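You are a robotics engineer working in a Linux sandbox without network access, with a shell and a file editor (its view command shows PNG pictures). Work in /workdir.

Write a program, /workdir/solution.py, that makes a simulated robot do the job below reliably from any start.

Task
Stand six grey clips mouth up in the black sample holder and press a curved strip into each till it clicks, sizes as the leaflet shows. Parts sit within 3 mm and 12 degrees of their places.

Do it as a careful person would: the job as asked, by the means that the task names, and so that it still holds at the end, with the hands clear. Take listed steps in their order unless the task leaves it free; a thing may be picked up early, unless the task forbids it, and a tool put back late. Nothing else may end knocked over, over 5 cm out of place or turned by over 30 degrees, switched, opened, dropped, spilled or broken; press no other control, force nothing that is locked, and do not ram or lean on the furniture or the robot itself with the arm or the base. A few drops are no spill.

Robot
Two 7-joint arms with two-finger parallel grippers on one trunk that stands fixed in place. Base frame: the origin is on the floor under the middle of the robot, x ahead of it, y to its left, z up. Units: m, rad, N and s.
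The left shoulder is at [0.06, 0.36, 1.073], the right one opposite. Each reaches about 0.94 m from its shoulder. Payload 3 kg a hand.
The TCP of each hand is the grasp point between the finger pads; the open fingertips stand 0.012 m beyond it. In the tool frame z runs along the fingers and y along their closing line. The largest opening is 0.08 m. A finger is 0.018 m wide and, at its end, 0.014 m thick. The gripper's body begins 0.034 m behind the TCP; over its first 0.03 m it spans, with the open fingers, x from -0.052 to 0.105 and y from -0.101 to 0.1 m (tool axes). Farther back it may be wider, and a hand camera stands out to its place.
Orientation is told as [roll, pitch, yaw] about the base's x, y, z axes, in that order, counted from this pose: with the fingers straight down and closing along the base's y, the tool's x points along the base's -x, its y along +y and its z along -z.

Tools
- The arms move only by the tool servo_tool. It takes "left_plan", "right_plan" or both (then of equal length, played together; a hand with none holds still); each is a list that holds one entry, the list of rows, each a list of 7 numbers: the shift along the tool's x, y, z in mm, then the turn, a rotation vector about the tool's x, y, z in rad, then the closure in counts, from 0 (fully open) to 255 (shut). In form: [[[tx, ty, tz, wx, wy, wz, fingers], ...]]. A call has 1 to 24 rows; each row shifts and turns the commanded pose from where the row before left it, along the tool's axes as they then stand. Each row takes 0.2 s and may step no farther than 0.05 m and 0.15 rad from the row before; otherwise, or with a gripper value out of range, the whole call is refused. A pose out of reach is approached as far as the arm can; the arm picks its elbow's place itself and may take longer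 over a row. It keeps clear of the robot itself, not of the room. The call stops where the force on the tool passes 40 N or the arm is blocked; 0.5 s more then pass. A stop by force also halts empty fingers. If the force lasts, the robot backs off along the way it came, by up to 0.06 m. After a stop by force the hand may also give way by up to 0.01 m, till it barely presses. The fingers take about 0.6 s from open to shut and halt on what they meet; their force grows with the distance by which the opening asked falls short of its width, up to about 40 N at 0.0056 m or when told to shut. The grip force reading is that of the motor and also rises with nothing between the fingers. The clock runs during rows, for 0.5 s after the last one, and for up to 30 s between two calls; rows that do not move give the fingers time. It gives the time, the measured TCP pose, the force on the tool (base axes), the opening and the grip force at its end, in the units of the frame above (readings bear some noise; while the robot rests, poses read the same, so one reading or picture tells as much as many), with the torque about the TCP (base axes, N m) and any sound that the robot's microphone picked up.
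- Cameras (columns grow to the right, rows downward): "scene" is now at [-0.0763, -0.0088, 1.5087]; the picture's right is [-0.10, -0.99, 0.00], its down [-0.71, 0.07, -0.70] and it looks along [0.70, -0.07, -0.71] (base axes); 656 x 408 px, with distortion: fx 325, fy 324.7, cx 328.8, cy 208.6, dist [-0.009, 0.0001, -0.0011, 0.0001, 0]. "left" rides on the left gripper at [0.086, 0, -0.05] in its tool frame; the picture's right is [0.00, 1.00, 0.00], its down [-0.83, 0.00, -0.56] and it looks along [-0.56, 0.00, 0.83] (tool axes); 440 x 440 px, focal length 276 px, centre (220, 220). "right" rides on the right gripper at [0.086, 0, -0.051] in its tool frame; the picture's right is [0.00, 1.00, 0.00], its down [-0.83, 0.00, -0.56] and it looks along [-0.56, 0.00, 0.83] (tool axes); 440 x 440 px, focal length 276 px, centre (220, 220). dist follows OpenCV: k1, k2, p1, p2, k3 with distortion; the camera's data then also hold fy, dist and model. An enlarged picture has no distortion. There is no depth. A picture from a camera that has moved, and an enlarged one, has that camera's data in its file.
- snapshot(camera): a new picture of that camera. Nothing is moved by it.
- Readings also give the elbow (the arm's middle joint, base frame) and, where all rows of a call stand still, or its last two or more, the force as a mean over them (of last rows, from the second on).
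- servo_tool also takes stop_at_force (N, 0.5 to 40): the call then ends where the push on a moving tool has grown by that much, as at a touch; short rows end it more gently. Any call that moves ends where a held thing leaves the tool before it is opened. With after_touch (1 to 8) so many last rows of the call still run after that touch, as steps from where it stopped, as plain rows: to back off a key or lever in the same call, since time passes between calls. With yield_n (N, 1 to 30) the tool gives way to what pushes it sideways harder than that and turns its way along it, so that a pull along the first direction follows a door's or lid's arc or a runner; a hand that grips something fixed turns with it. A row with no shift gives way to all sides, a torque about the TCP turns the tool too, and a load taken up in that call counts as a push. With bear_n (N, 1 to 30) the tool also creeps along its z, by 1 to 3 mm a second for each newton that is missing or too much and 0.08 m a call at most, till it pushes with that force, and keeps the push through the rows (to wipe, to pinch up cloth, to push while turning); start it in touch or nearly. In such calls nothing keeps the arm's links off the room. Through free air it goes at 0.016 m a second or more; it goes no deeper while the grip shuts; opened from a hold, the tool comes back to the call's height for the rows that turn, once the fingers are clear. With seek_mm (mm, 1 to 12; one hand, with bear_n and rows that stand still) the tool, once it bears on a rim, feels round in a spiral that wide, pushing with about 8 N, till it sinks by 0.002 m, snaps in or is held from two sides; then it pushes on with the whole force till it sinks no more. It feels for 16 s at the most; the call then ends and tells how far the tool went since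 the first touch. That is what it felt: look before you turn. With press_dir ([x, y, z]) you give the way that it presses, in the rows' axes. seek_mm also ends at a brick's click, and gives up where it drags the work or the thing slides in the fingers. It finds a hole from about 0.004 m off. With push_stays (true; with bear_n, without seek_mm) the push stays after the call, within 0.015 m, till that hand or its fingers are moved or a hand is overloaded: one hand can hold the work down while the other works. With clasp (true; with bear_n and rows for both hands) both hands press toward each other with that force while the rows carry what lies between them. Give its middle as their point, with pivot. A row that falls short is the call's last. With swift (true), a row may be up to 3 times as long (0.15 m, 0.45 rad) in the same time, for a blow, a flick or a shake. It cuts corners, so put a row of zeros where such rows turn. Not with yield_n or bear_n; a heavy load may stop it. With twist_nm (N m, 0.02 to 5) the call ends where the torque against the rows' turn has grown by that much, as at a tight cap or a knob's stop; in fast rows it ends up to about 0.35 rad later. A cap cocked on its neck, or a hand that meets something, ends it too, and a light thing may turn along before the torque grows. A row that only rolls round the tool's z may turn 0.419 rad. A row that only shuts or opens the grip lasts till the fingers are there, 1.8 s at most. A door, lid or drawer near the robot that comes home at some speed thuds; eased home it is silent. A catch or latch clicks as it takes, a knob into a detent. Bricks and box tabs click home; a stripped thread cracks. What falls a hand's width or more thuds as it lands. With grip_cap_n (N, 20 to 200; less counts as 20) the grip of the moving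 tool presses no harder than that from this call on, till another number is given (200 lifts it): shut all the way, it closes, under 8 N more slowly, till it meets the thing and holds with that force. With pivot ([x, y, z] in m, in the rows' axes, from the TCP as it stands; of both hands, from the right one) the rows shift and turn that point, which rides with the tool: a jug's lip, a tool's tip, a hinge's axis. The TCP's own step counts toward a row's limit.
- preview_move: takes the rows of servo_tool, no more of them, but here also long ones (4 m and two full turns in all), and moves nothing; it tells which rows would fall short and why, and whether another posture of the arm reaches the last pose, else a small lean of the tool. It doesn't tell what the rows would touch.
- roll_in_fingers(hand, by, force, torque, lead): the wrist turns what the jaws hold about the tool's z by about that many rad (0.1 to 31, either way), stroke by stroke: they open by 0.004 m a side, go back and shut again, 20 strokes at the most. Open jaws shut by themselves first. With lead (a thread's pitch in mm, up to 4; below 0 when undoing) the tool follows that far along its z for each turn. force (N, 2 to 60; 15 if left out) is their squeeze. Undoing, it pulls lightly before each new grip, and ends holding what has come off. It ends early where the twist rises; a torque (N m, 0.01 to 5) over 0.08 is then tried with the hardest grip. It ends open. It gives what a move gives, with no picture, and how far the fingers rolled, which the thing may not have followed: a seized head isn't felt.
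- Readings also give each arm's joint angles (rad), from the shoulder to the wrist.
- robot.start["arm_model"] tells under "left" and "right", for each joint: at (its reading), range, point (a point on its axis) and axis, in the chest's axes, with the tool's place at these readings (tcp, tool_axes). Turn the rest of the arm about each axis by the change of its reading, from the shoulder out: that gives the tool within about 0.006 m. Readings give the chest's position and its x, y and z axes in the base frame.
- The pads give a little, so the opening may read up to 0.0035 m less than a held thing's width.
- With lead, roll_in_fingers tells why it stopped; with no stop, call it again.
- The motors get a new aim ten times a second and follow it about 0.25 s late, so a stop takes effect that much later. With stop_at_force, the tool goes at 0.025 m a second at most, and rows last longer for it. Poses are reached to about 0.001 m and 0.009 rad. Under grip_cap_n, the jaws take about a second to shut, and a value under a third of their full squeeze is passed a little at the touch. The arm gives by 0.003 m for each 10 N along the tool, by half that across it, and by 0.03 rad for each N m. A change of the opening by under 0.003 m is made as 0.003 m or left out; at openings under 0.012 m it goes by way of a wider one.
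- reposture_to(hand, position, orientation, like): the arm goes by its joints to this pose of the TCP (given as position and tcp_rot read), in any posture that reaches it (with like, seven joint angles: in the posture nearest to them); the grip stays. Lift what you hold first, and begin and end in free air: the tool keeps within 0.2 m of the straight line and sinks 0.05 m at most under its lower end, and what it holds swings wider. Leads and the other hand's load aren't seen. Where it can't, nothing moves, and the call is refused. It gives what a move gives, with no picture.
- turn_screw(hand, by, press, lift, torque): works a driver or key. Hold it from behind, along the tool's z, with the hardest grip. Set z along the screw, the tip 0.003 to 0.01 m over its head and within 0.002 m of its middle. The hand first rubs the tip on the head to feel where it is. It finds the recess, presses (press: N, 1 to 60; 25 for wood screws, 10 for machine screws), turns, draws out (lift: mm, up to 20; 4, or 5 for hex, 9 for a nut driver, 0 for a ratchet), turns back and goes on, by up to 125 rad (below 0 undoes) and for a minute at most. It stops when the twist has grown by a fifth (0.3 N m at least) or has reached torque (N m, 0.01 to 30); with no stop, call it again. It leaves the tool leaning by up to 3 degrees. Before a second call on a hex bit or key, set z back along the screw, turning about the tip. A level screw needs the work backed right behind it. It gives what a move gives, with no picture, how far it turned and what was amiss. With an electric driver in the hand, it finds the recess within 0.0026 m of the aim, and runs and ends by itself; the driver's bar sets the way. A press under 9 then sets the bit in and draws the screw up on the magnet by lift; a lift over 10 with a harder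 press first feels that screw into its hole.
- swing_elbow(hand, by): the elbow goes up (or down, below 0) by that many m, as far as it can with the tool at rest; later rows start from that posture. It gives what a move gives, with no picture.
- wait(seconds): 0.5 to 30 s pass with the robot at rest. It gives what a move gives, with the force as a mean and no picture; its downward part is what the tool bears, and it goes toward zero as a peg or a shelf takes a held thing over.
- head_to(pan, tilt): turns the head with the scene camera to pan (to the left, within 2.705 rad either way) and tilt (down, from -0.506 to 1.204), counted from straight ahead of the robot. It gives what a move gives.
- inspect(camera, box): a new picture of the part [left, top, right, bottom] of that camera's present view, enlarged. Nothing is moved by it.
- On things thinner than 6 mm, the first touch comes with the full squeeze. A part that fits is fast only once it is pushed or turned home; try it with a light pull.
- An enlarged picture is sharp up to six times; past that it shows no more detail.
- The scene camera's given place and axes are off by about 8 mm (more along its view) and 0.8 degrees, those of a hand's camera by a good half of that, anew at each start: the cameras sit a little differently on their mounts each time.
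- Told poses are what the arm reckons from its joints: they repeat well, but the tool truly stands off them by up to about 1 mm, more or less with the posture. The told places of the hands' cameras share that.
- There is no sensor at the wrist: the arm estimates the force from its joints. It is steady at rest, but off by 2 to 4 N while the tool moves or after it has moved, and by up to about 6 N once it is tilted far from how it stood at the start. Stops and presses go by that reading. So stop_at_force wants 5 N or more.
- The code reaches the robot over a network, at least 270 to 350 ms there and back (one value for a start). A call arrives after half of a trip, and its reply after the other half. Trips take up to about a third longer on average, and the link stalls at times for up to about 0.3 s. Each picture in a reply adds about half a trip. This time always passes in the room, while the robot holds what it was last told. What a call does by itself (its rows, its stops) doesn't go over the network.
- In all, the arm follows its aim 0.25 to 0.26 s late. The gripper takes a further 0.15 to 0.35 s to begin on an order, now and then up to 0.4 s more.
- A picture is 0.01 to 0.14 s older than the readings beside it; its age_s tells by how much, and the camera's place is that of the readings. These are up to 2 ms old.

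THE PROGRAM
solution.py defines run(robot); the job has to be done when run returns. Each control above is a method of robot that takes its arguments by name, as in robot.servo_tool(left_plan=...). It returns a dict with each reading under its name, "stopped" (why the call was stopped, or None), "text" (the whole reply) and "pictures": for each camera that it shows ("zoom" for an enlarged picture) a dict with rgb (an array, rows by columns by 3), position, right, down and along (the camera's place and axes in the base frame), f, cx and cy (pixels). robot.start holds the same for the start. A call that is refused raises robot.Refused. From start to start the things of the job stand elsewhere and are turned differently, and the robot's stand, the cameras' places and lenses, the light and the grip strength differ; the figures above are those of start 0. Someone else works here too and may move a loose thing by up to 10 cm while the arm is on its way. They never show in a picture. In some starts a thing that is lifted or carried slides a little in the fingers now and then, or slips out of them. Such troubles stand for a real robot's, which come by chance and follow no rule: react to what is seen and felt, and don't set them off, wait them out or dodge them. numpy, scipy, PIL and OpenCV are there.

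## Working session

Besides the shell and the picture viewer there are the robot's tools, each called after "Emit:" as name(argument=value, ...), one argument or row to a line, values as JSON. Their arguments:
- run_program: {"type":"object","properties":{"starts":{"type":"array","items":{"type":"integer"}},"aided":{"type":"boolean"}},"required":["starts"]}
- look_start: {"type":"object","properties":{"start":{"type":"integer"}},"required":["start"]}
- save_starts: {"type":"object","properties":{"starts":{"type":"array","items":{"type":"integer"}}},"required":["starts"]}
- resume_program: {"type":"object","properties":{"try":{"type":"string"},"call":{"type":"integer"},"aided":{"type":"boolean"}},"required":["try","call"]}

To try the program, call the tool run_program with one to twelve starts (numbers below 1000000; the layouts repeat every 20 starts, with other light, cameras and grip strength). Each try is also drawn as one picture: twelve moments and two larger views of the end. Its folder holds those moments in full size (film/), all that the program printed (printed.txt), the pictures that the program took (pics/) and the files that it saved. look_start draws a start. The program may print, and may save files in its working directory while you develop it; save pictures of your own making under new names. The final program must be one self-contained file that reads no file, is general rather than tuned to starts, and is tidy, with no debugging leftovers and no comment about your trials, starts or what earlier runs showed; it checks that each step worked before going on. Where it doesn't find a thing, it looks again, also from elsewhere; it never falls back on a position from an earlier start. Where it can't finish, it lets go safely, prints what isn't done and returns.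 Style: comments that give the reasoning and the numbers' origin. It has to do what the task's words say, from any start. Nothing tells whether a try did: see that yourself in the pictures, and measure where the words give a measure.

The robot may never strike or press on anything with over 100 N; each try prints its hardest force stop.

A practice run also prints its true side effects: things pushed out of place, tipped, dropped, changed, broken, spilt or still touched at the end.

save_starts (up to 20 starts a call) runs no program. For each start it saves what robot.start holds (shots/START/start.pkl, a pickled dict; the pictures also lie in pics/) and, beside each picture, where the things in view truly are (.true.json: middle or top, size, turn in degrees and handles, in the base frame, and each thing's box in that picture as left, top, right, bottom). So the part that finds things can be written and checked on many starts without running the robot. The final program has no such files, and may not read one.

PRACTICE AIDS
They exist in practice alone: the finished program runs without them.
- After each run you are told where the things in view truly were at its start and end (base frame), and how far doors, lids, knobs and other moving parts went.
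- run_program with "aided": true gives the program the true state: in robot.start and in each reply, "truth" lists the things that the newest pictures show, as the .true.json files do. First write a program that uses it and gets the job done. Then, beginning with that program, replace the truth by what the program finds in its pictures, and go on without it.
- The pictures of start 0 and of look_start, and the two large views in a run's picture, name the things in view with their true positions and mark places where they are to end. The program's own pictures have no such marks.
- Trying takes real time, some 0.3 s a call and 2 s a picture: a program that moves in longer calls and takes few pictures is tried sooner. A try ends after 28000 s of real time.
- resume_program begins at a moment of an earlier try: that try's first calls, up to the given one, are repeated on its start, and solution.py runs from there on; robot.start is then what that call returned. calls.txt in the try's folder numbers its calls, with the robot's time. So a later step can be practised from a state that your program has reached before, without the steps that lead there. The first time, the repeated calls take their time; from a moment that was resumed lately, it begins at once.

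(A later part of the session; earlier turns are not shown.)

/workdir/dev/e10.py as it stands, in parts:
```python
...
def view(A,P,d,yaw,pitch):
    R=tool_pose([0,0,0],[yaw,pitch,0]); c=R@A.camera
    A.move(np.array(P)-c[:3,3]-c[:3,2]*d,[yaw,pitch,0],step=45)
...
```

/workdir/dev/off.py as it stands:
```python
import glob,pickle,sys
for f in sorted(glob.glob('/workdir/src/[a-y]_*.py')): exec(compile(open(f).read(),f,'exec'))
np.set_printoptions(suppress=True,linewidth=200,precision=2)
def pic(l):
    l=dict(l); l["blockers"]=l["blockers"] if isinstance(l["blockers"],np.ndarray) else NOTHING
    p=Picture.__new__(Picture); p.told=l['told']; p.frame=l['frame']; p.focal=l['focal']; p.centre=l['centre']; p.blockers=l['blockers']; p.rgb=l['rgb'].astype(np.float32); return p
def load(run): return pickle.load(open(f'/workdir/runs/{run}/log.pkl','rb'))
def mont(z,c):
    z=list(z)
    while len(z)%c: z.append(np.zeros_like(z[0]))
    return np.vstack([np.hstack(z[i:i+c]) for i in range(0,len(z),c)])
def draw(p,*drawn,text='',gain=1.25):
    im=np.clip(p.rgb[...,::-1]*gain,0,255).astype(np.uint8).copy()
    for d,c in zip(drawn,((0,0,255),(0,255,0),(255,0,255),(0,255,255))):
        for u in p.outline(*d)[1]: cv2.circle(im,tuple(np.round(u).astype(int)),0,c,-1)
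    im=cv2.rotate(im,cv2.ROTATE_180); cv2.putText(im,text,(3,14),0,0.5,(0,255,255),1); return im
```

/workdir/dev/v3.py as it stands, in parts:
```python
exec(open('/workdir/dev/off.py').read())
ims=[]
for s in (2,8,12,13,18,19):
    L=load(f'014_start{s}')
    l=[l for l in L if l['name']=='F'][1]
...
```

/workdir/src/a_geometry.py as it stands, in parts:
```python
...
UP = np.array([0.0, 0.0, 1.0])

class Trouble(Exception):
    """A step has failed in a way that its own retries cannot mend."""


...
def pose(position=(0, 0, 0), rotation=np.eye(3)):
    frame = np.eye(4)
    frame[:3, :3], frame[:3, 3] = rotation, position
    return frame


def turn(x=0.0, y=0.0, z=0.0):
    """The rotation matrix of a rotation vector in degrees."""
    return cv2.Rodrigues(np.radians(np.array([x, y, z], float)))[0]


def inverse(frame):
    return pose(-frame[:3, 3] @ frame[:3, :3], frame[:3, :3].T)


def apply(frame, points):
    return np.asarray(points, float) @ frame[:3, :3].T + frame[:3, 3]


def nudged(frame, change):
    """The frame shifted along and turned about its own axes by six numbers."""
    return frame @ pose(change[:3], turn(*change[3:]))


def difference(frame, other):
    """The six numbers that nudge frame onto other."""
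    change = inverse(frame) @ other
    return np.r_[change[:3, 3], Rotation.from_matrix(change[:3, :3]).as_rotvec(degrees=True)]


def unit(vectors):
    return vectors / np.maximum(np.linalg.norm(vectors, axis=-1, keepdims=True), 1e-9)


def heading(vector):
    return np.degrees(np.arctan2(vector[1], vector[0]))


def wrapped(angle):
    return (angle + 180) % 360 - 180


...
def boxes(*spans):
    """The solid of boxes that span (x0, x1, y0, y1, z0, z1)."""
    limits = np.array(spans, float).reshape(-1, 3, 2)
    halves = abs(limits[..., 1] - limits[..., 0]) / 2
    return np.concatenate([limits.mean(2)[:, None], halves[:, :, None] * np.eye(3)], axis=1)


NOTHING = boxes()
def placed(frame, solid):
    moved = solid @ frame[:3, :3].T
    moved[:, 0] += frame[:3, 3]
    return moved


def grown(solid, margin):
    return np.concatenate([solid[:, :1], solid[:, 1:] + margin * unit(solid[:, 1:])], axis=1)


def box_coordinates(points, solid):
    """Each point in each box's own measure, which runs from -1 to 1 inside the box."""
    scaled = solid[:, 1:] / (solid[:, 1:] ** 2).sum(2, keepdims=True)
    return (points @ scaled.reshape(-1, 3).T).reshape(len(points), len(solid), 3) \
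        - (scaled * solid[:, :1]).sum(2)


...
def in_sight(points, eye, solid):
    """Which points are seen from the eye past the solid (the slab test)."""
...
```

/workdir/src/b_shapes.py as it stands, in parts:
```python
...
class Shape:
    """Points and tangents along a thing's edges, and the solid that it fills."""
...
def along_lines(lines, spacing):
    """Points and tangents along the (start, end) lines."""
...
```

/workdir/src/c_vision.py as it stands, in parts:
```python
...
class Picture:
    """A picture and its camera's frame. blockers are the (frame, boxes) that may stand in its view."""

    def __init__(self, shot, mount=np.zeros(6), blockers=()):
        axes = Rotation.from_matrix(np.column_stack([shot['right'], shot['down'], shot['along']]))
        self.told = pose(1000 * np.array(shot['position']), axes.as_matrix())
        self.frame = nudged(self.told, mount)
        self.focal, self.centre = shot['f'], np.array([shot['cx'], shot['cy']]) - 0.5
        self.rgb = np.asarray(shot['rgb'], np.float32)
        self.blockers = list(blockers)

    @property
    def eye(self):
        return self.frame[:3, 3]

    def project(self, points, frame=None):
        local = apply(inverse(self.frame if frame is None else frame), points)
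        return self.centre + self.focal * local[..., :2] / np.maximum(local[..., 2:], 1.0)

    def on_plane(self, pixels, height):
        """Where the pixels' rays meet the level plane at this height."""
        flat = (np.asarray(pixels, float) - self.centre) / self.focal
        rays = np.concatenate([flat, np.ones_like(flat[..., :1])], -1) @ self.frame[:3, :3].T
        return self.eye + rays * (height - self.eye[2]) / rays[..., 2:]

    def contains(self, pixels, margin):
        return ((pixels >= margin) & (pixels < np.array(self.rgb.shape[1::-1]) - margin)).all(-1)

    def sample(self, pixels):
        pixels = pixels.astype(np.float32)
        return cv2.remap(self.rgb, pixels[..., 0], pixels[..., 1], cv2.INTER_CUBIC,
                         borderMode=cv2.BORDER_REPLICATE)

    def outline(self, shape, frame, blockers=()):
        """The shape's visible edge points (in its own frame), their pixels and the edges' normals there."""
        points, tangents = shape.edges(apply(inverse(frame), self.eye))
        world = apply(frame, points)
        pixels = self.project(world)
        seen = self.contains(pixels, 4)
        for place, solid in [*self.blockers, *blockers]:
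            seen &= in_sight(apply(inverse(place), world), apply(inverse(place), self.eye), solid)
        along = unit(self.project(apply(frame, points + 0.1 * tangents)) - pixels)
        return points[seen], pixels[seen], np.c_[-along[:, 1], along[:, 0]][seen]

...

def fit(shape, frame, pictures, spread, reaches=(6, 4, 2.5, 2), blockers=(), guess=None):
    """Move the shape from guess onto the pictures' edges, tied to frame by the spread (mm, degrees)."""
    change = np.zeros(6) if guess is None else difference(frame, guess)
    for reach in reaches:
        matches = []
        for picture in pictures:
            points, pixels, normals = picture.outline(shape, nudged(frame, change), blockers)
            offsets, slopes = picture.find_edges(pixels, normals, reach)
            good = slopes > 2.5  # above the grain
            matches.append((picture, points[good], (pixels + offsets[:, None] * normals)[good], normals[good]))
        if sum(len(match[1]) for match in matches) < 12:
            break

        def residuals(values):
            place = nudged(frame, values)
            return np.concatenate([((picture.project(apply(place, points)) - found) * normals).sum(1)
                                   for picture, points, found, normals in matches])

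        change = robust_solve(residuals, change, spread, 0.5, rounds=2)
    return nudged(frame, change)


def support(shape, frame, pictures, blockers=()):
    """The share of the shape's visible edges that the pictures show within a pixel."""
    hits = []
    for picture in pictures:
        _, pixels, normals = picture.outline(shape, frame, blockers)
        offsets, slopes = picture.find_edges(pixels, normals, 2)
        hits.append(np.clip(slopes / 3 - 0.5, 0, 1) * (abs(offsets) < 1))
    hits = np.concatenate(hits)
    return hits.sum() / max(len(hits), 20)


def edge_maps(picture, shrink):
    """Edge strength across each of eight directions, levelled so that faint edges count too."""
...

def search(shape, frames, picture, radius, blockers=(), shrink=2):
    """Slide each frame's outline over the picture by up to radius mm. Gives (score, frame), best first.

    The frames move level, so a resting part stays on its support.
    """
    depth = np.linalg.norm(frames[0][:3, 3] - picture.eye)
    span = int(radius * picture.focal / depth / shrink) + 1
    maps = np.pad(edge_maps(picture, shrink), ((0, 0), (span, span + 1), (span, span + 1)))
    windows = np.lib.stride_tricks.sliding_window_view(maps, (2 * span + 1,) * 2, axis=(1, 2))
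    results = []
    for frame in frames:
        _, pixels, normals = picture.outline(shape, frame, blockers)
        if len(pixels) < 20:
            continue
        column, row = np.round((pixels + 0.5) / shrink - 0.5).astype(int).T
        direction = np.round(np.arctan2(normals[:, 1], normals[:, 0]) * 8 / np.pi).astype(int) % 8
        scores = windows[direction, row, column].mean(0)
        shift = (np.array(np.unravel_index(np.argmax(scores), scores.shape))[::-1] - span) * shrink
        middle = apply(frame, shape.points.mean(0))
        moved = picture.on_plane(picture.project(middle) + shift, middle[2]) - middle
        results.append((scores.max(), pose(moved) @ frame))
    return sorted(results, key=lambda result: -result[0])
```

View /workdir/pics/m.png

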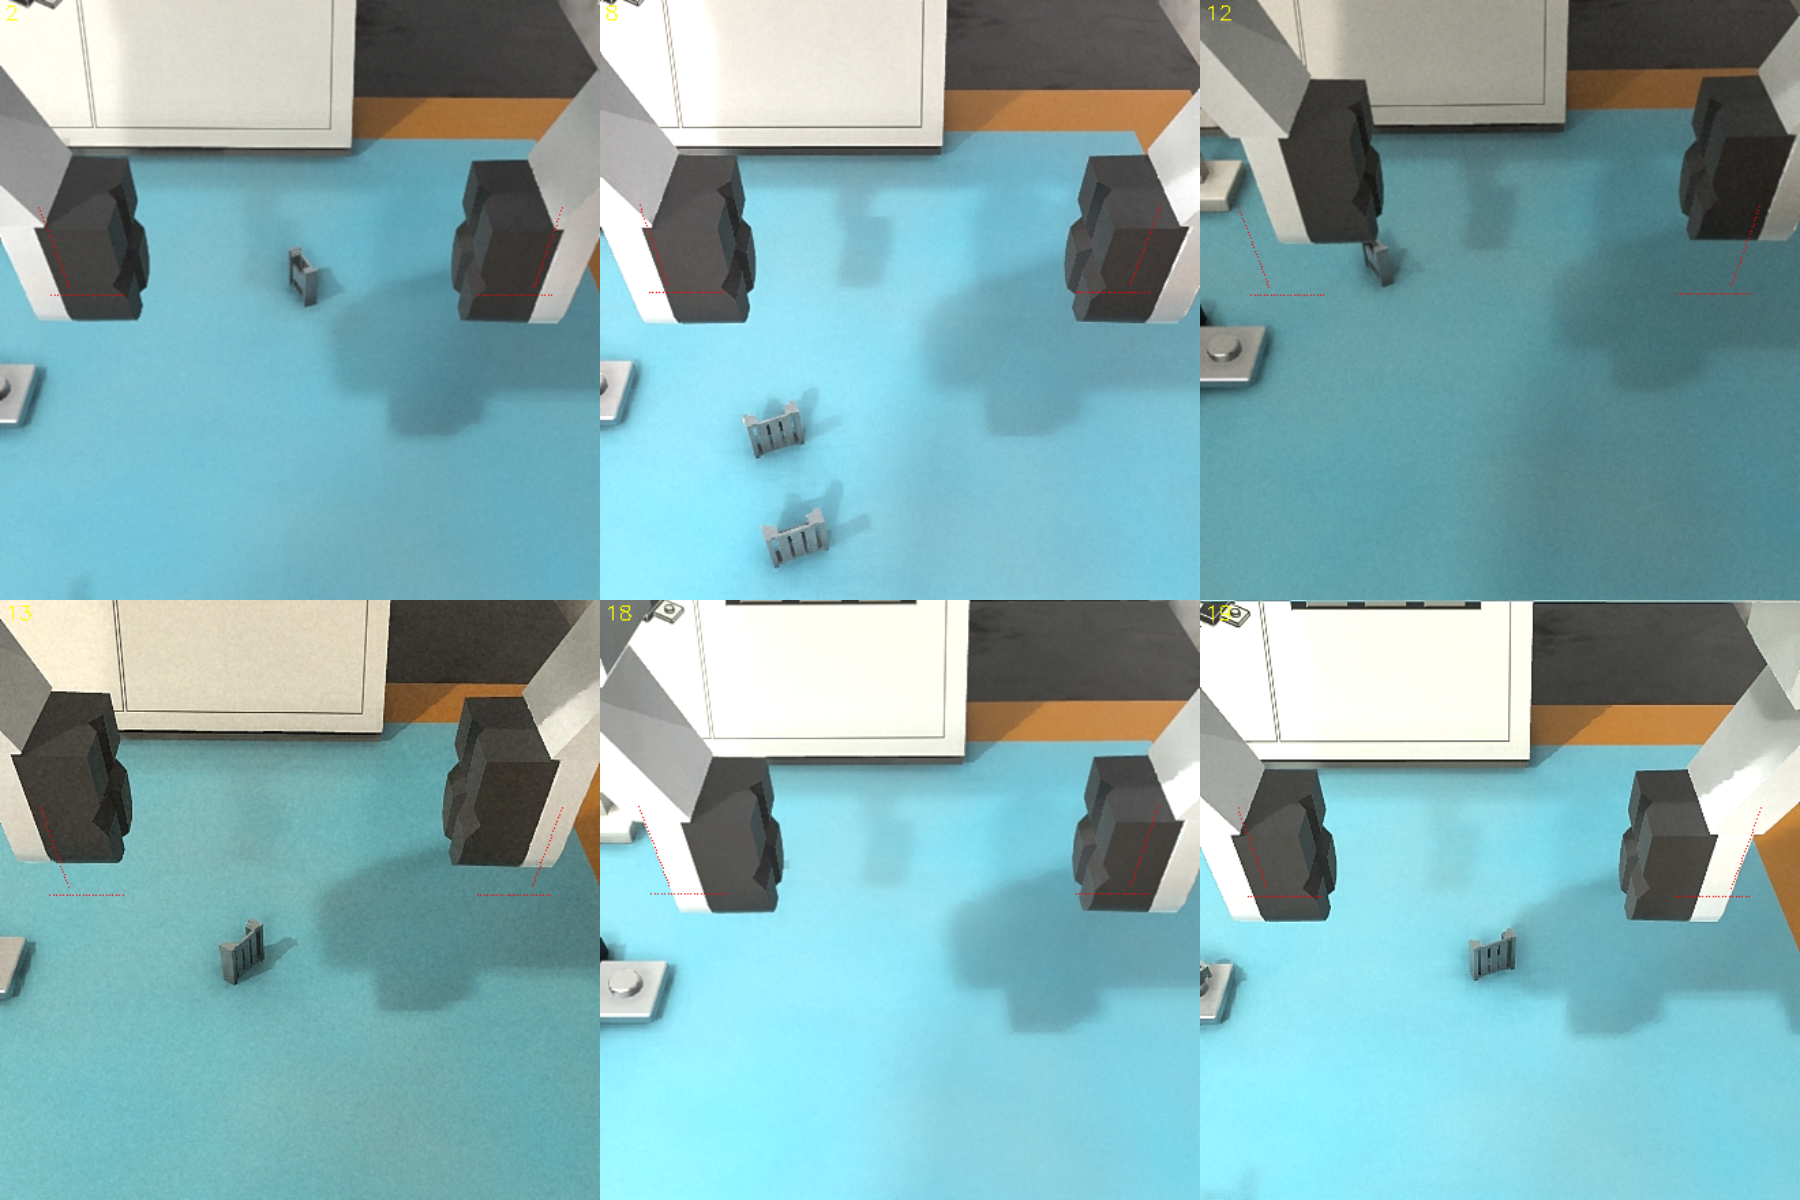

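```bash
cd /workdir && python3 - <<'EOF'
s=open('src/c_vision.py').read()
s=s.replace('''    """A picture and its camera's frame. blockers are the (frame, boxes) that may stand in its view."""

    def __init__(self, shot, mount=np.zeros(6), blockers=()):''','''    """A picture and its camera's frame. blockers is the solid that may stand in its view."""

    def __init__(self, shot, mount=np.zeros(6), blockers=NOTHING):''')
s=s.replace("self.blockers = list(blockers)","self.blockers = blockers")
s=s.replace('''    def outline(self, shape, frame, blockers=()):''','''    def outline(self, shape, frame):''')
s=s.replace('''        seen = self.contains(pixels, 4)
        for place, solid in [*self.blockers, *blockers]:
            seen &= in_sight(apply(inverse(place), world), apply(inverse(place), self.eye), solid)
''','''        seen = self.contains(pixels, 4) & in_sight(world, self.eye, self.blockers)
''')
s=s.replace("blockers=(), guess=None","guess=None").replace("nudged(frame, change), blockers)","nudged(frame, change))")
s=s.replace("def support(shape, frame, pictures, blockers=()):","def support(shape, frame, pictures):").replace("picture.outline(shape, frame, blockers)","picture.outline(shape, frame)")
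a=s.index('def search(')
s=s[:a]+'''def search(shape, frames, pictures, radius, shrink=2):
    """Slide each frame's outline over the pictures by up to radius mm. Gives the moved frames, best first.

    A frame goes where the pictures' lines of sight meet. With one picture it keeps its height.
    """
    middles = np.array([apply(frame, shape.middle) for frame in frames])
    scores, pulls = np.zeros(len(frames)), np.zeros((len(frames), 3))
    stiffness = np.tile(0.01 * np.outer(UP, UP), (len(frames), 1, 1))
    for picture in pictures:
        span = int(radius * picture.focal / np.linalg.norm(middles[0] - picture.eye) / shrink) + 1
        maps = np.pad(edge_maps(picture, shrink), ((0, 0), (span, span + 1), (span, span + 1)))
        windows = np.lib.stride_tricks.sliding_window_view(maps, (2 * span + 1,) * 2, axis=(1, 2))
        for index, (frame, middle) in enumerate(zip(frames, middles)):
            _, pixels, normals = picture.outline(shape, frame)
            column, row = np.round((pixels + 0.5) / shrink - 0.5).astype(int).T
            direction = np.round(np.arctan2(normals[:, 1], normals[:, 0]) * 8 / np.pi).astype(int) % 8
            matches = windows[direction, row, column].sum(0) / max(len(pixels), 20)
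            shift = (np.array(np.unravel_index(np.argmax(matches), matches.shape))[::-1] - span) * shrink
            ray = unit(picture.rays(picture.project(middle) + shift))
            across = np.eye(3) - np.outer(ray, ray)
            scores[index] += matches.max()
            stiffness[index] += across
            pulls[index] += across @ (picture.eye - middle)
    moves = np.linalg.solve(stiffness, pulls[..., None])[..., 0]
    return [pose(moves[index]) @ frames[index] for index in np.argsort(-scores)]


def locate(shape, frames, pictures, radius, spread, tries=1, shrink=2):
    """Search from these frames and fit the best few. Gives (support, frame), best first."""
    fits = [fit(shape, frame, pictures, spread) for frame in search(shape, frames, pictures, radius, shrink)[:tries]]
    return sorted(((support(shape, frame, pictures), frame) for frame in fits), key=lambda found: -found[0])


'''
s=s.replace('''    def on_plane(self, pixels, height):
        """Where the pixels' rays meet the level plane at this height."""
        flat = (np.asarray(pixels, float) - self.centre) / self.focal
        rays = np.concatenate([flat, np.ones_like(flat[..., :1])], -1) @ self.frame[:3, :3].T
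''','''    def rays(self, pixels):
        flat = (np.asarray(pixels, float) - self.centre) / self.focal
        return np.concatenate([flat, np.ones_like(flat[..., :1])], -1) @ self.frame[:3, :3].T

    def on_plane(self, pixels, height):
        """Where the pixels' rays meet the level plane at this height."""
        rays = self.rays(pixels)
''')
open('src/c_vision.py','w').write(s)
EOF
cat > dev/v4.py <<'EOF'
exec(open('/workdir/dev/off.py').read())
ims=[]
def pads(w):
    h=w/2
    return Shape(*along_lines([seg for s in(-1,1) for seg in (((9,s*(h+9.55),-4),(9,s*(h+9.55),9)),((9,s*(h+1.5),10.3),(9,s*(h+13),10.3)),((9,s*(h+14.4),0),(9,s*(h+14.4),9)))],.5))
for s in (2,8,13,19):
    L=load(f'014_start{s}')
    l=[l for l in L if l['name']=='F'][1]
    p=pic(l); T=l['tool']; h=l['opening']/2; sh=pads(2*h)
    r=locate(sh,[pose([0,0,dz])@T for dz in np.arange(-12,12.1,1.5)],[p],14,[3,3,3,.3,.3,.3],3)
    print(s,[(round(q,2),difference(T,f)) for q,f in r]); F=r[0][1]
    row=[]
    for side in (1,-1):
        u=np.linspace(-3,22,400); v=np.linspace(-16,34,800); U,V=np.meshgrid(u,v)
        P=np.dstack([V,side*(h+U),-5+0*U]); im=np.clip(p.sample(p.project(apply(F,P)))[...,::-1]*1.2,0,255).astype(np.uint8).copy()
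        for k in range(-15,35,5):
            i=int((k+3)*16); j=int((k+16)*16)
            if 0<=i<400: im[::5,i]=(0,0,255); cv2.putText(im,str(k),(i+2,12),0,.4,(0,0,255))
            if 0<=j<800: im[j,::5]=(0,0,255); cv2.putText(im,str(k),(2,j-2),0,.4,(0,0,255))
        ims.append(im)
cv2.imwrite('pics/m.png',mont([ims[0],ims[1],ims[4],ims[7]],4))
EOF
python3 dev/v4.py
```

```text
2 [(np.float64(1.0), array([ 3.4 ,  0.27,  2.12, -0.08, -0.23,  0.18])), (np.float64(1.0), array([ 3.4 ,  0.27,  2.12, -0.08, -0.23,  0.19])), (np.float64(0.37), array([ 8.47,  0.03, -2.14, -0.16,  0.  ,  0.14]))]
8 [(np.float64(0.85), array([15.11, -1.5 , -7.04,  0.12, -0.2 ,  0.24])), (np.float64(0.54), array([13.95, -1.22, -6.06, -0.02, -0.05,  0.07])), (np.float64(0.43), array([10.5 , -1.95, -3.12, -0.04, -0.01,  0.05]))]
13 [(np.float64(0.98), array([-1.18,  1.96, -4.4 , -0.34, -0.04,  0.23])), (np.float64(0.98), array([-1.18,  1.96, -4.4 , -0.34, -0.04,  0.23])), (np.float64(0.59), array([  7.76,  -0.47, -10.76,  -0.32,  -0.04,   0.32]))]
19 [(np.float64(1.0), array([-2.3 ,  3.51,  6.72,  0.12, -0.1 ,  0.01])), (np.float64(1.0), array([-2.3 ,  3.51,  6.72,  0.13, -0.1 ,  0.01])), (np.float64(0.69), array([-4.46,  2.63,  8.54,  0.22, -0.02,  0.13]))]
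```

View /workdir/pics/m.png

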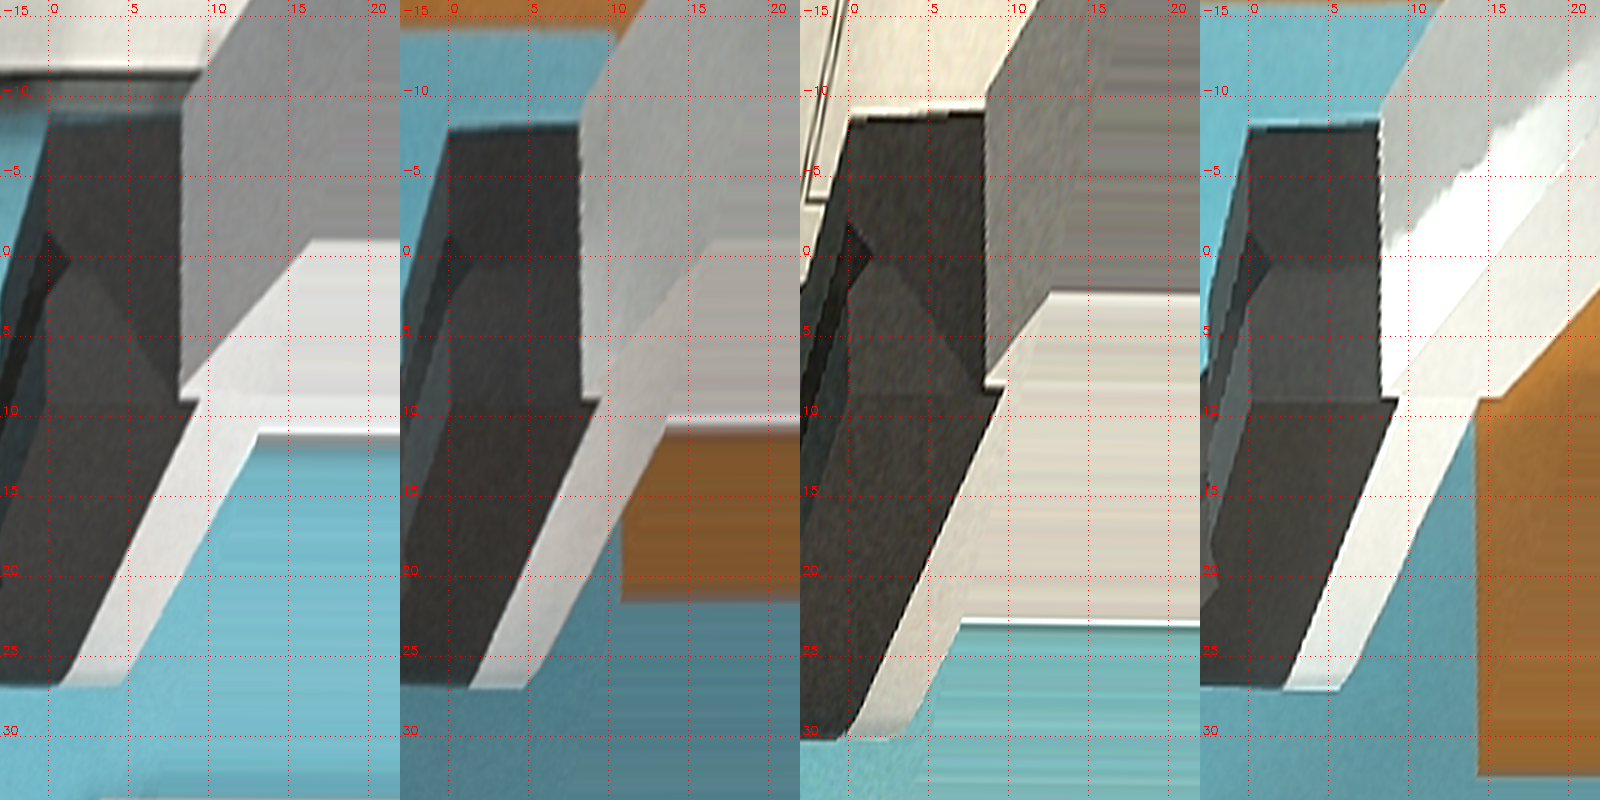

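```bash
cd /workdir && python3 - <<'EOF'
s=open('src/a_geometry.py').read()
s=s.replace('''class Trouble(Exception):
    """A step has failed in a way that its own retries cannot mend."""
''','''class Setback(Exception):
    """A step has not worked. It may work after a fresh look."""
''')
s=s.replace('''def difference(frame, other):''','''def raised(frame, height):
    return pose(height * UP) @ frame


def difference(frame, other):''')
open('src/a_geometry.py','w').write(s)
EOF
cat > src/d_arm.py <<'EOF'
# ---------------------------------------------------------------------------
# The arm
# ---------------------------------------------------------------------------

FINGERS_DOWN = np.diag([-1.0, 1.0, -1.0])
FULL_OPENING = 80.0
MIDDLE_YAW = 60.0  # the wrist turns about half a turn to either side of this

# The hand in tool axes, from the robot's data and from side views; 1.5 mm more covers its tilt error.
HAND_BODY = grown(np.vstack([
    boxes((-22, 22, -102, 102, -50, -34), (-32, 32, -104, 104, -110, -50),  # gripper
          (-54, -22, -18, 18, -85, -45), (22, 100, -15, 15, -100, -65),     # connector and camera stalk
          (-55, 55, -55, 55, -135, -110), (-90, 90, -90, 90, -300, -135)),  # wrist
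    placed(pose([93, 0, -60.5], turn(y=-34)), boxes((-13, 13, -21, 21, -13, 13)))]), 1.5)


def finger_solid(opening):
    """Each finger as its chamfered tip, its pad and the two steps of its shank."""
    pieces = [(6, 0, 14.5, 9, 12), (9, 0, 14.5, -5, 9), (10, 8, 20.5, -12, -5), (11, 8, 26, -34, -12)]
    return boxes(*[(-half, half, side * (opening / 2 + inner), side * (opening / 2 + outer), top, bottom)
                   for half, inner, outer, top, bottom in pieces for side in (-1, 1)])


def hand_solid(opening):
    return np.vstack([finger_solid(opening), HAND_BODY])


def pad_shape(opening):
    """The lines where the black pads meet the white fingers, and the fingertips' outline."""
    lines = np.array([((9, 9.55, -4), (9, 9.55, 9)), ((-7, 8.35, -5), (7, 8.35, -5)), ((9, 14.4, 0), (9, 14.4, 9)),
                      ((9, 1.5, 10.3), (9, 13, 10.3)), ((-8.3, 1, -5), (-8.3, 7.5, -5))]) + [0, opening / 2, 0]
    return Shape(*along_lines([*lines, *lines * [1, -1, 1]], 0.5))


def tool_frame(stance):
    """The tool at a stance (x, y, z, yaw, pitch, roll). At yaw 0 its camera is nearest the robot; pitch lifts it."""
    yaw, pitch, roll = stance[3:]
    return pose(stance[:3], turn(z=yaw) @ turn(x=roll, y=pitch) @ FINGERS_DOWN)


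def stance_of(frame, near_yaw=MIDDLE_YAW):
    rotation = frame[:3, :3] @ FINGERS_DOWN
    yaw = heading([rotation[0, 0] + rotation[1, 1], rotation[1, 0] - rotation[0, 1]])
    roll, pitch, _ = Rotation.from_matrix(turn(z=-yaw) @ rotation).as_rotvec(degrees=True)
    return np.r_[frame[:3, 3], near_yaw + wrapped(yaw - near_yaw), pitch, roll]


def subdivided(stances, step, swing):
    """The way through these stances in steps of at most step mm and swing degrees."""
    way = [stances[0]]
    for start, end in itertools.pairwise(stances):
        count = max(np.linalg.norm((end - start)[:3]) / step, np.linalg.norm((end - start)[3:]) / swing, 1)
        way.extend(np.linspace(start, end, int(np.ceil(count)) + 1)[1:])
    return way


class Arm:
    """Moves one hand in base coordinates and takes its camera's pictures."""

    def __init__(self, robot, side):
        self.robot, self.side = robot, side
        self._read(robot.start)
        self.aim = stance_of(self.tool)  # rows add to the commanded pose, so it is kept beside the measured one
        self.closure = 0.0
        picture = Picture(robot.start['pictures'][side])
        self.camera, self.focal = inverse(self.tool) @ picture.told, picture.focal
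        self.mount = np.zeros(6)  # how the camera truly sits, from its told place

    def _read(self, reply):
        self.reply = reply
        self.tool = pose(1000 * np.array(reply[self.side + '_position']),
                         Rotation.from_euler('xyz', reply[self.side + '_tcp_rot']).as_matrix() @ FINGERS_DOWN)
        self.opening = 1000 * reply[self.side + '_width']
        self.force = np.array(reply[self.side + '_ft_force'])

    def _plan(self, way):
        steps = [difference(*pair) for pair in itertools.pairwise(map(tool_frame, way))]
        return {self.side + '_plan': [[[*step[:3].tolist(), *np.radians(step[3:]).tolist(), self.closure]
                                       for step in steps]]}

    @property
    def stance(self):
        return stance_of(self.tool, self.aim[3])

    def reaches(self, stances):
        way = subdivided([self.aim, *stances], 1000, 120)
        return 'every row is in reach' in self.robot.preview_move(**self._plan(way))['text']

    def follow(self, stances, step=35.0, **options):
        """Go straight through the stances. Gives the reason if the arm was stopped."""
        way = subdivided([self.aim, *stances], step, 7.5)
        for first in range(0, len(way) - 1, 24):
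            leg = way[first:first + 25]
            self._read(self.robot.servo_tool(**self._plan(leg), **options))
            self.aim = leg[-1]
            if self.reply['stopped']:
                self.aim = stance_of(self.tool, leg[len(leg) // 2][3])
                if "on the row's line" in self.reply['stopped']:
                    line = unit(leg[-1][:3] - leg[0][:3])
                    self.aim = np.r_[leg[0][:3] + line * (line @ (self.aim - leg[0])[:3]), leg[-1][3:]]
                return self.reply['stopped']
        return None

    def go(self, *stances, step=35.0):
        """Go through free air and check the arrival. A pose that falls short resets the commanded one."""
        for way in (stances, stances[-1:]):
            if stopped := self.follow(way, step):
                raise Setback(f'the {self.side} arm was stopped: {stopped}')
            if abs(self.stance - self.aim).max() < 2.5:
                return
            self.aim = self.stance
        raise Setback(f'the {self.side} arm does not get to its place')

    def shift(self, offset, step=35.0, **options):
        return self.follow([self.aim + np.r_[offset, 0, 0, 0]], step, **options)

    def set_opening(self, opening):
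        self.closure = float(255 * (1 - opening / FULL_OPENING))
        self.follow([self.aim], grip_cap_n=40)

    def enlarge(self, box, blockers=NOTHING):
        shot = self.robot.inspect(camera=self.side, box=[int(side) for side in box])['pictures']['zoom']
        return Picture(shot, self.mount, np.vstack([placed(self.tool, finger_solid(self.opening)), blockers]))

    def close_up(self, point, radius, blockers=NOTHING):
        """An enlarged picture of what lies within radius of the point; 74 pixels is the sharp limit of six times."""
        camera = nudged(self.tool @ self.camera, self.mount)
        local = apply(inverse(camera), point)
        half = np.clip(round(self.focal * radius / local[2]), 37, 220)
        middle = np.clip(np.round(220 + self.focal * local[:2] / local[2]), half, 440 - half)
        return self.enlarge([*(middle - half), *(middle + half)], near_sight_line(blockers, point, camera, radius))

    def aimed_at(self, point, distance, yaw, pitch):
        """The stance that has the point in the middle of the picture."""
        camera = tool_frame([0, 0, 0, yaw, pitch, 0]) @ self.camera
        return np.r_[point - apply(camera, [0, 0, distance]), yaw, pitch, 0]

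    def calibrate_camera(self):
        """The told camera place is millimetres off. The hand's own fingertips show where it truly sits."""
        for opening in (50, 36, 64):
            self.set_opening(opening)
            picture = self.close_up(apply(self.tool, [0, 0, 3]), opening / 2 + 34)
            picture.blockers = NOTHING
            guesses = [raised(self.tool, height) for height in np.arange(-18, 19, 1.5)]
            quality, seen = locate(pad_shape(self.opening), guesses, [picture], 18, [3, 3, 3, 0.3, 0.3, 0.3], 4)[0]
            if quality > 0.75:
                self.mount = difference(picture.told, self.tool @ inverse(seen) @ picture.frame)
                return
        raise Setback('the hand camera does not see the fingertips')


EOF
python3 - <<'EOF'
s=open('/workdir/src/c_vision.py').read()
s=s.replace('''def fit(shape,''','''def near_sight_line(solid, point, camera, radius):
    """Those boxes of the solid that can hide anything within radius of the point."""
    along = np.linspace(point, camera[:3, 3], 40)
    return solid[(abs(box_coordinates(along, grown(solid, radius + 5))) < 1).all(2).any(0)]


def blobs(mask):
    """The pixels (column, row) of each connected patch of the mask, largest first."""
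    count, labels = cv2.connectedComponents(mask.astype(np.uint8))
    order = np.argsort(-np.bincount(labels.ravel(), minlength=count)[1:])[:40] + 1
    return [np.argwhere(labels == label)[:, ::-1] for label in order]


def opened(mask, size):
    """The mask without what is thinner than size pixels."""
    disc = cv2.getStructuringElement(cv2.MORPH_ELLIPSE, (size, size))
    return cv2.morphologyEx(mask.astype(np.uint8), cv2.MORPH_OPEN, disc) > 0


def fit(shape,''',1)
open('/workdir/src/c_vision.py','w').write(s)
EOF
python3 --version
cat > dev/v5.py <<'EOF'
exec(open('/workdir/dev/off.py').read())
ims=[]
for s in (2,3,4,5,8,12,13,15,18,19):
    L=load(f'014_start{s}'); O=L[1]['O']
    l=[l for l in L if l['name']=='F'][1]
    p=pic(l); T=l['tool']; sh=pad_shape(l['opening'])
    r=locate(sh,[raised(T,dz) for dz in np.arange(-18,19,1.5)],[p],18,[3,3,3,.3,.3,.3],4)
    mount=difference(p.told,T@inverse(r[0][1])@p.frame)
    print(s,[round(float(q),2) for q,f in r],mount)
    p=pic([l for l in L if l['name']=='over'][0]); p.frame=nudged(p.told,mount)
    g=np.mgrid[0:420,0:660].transpose(1,2,0); P=np.dstack([950-g[...,0],40-g[...,1],740+0*g[...,0]])+O
    im=p.sample(p.project(P)); 
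    hsv=cv2.cvtColor(np.clip(im,0,255).astype(np.uint8),cv2.COLOR_RGB2HSV)
    def col(pts):
        c=np.median(p.sample(p.project(O+np.array([pts],float))).reshape(-1,3),0); l=np.log(c); return np.r_[l[1]-l[0],l[2]-l[1],np.exp(l.mean())]
    print('   rack',col([[625+dx,-200+y,746] for y in np.arange(-100,100,3.) for dx in (-9,9)]),'mat',col([[x,-450,740] for x in range(620,800,5)]),'orange',col([[575,y,740] for y in range(-450,-150,5)]),'holder',col([[724,y,748] for y in range(-300,-100,5)]))
    if s in(2,8,12,13,18,19): ims.append(np.clip(im[...,::-1],0,255).astype(np.uint8))
cv2.imwrite('pics/m.png',mont(ims,2))
EOF
python3 dev/v5.py
```

```text
Python 3.13.15
2 [0.97, 0.79, 0.49, 0.3] [-0.07  4.51 -0.06  0.33 -0.17 -0.15]
   rack [ -0.01  -0.04 168.73] mat [  0.49   0.09 116.64] orange [-0.44 -1.05 77.99] holder [ 0.04  0.01 44.02]
3 [1.0, 1.0, 0.55, 0.09] [-0.79 -0.43 -0.93  0.47  0.43 -0.26]
   rack [  0.06   0.01 178.  ] mat [  0.56   0.14 123.11] orange [-0.37 -0.95 82.93] holder [ 0.15  0.08 47.81]
4 [0.89, 0.71, 0.57, 0.29] [ 1.64 -1.63  7.28  0.33  0.05 -0.01]
   rack [  0.1   -0.05 111.13] mat [  0.47   0.06 119.8 ] orange [-0.46 -1.05 75.55] holder [ 0.33  0.03 70.66]
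5 [1.0, 1.0, 1.0, 0.61] [-2.83  2.55 -2.47  0.25 -0.09  0.23]
   rack [  0.    -0.05 158.06] mat [  0.48   0.09 109.09] orange [-0.43 -1.03 76.93] holder [ 0.09  0.04 40.71]
8 [1.0, 0.53, 0.33, 0.32] [ 1.3   6.09  2.88  0.44  0.32 -0.1 ]
   rack [ -0.02  -0.05 173.67] mat [  0.45   0.09 113.83] orange [-0.44 -1.03 83.11] holder [-0.01  0.01 45.32]
12 [0.66, 0.34, 0.31, 0.27] [ 2.72 -6.41  4.43 -0.17  0.02  0.32]
   rack [ 0.15 -0.02 89.38] mat [ 0.46  0.04 90.3 ] orange [-0.46 -1.1  64.35] holder [-0.03 -0.04 57.66]
13 [0.96, 0.59, 0.38, 0.36] [-2.18 -3.07  2.99  0.28 -0.15 -0.53]
   rack [  0.02  -0.1  157.32] mat [  0.45   0.02 116.21] orange [-0.46 -1.11 76.98] holder [ 0.01 -0.08 40.87]
15 [0.97, 0.97, 0.63, 0.56] [ 2.56  0.42  5.76  0.23  0.4  -0.11]
   rack [  0.01  -0.08 171.17] mat [  0.49   0.04 108.42] orange [-0.45 -1.14 71.23] holder [ 0.03 -0.05 41.28]
18 [1.0, 1.0, 1.0, 0.3] [ 3.84  2.15 -3.55  0.26  0.41 -0.  ]
   rack [  0.17   0.01 110.87] mat [  0.48   0.07 123.14] orange [-0.41 -1.02 88.8 ] holder [ 0.25  0.05 51.24]
19 [0.94, 0.94, 0.61, 0.54] [-3.26  1.99 -6.91  0.08 -0.08  0.11]
   rack [  0.    -0.06 178.96] mat [  0.51   0.06 123.79] orange [-0.42 -1.06 80.59] holder [ 0.04 -0.03 47.03]
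```

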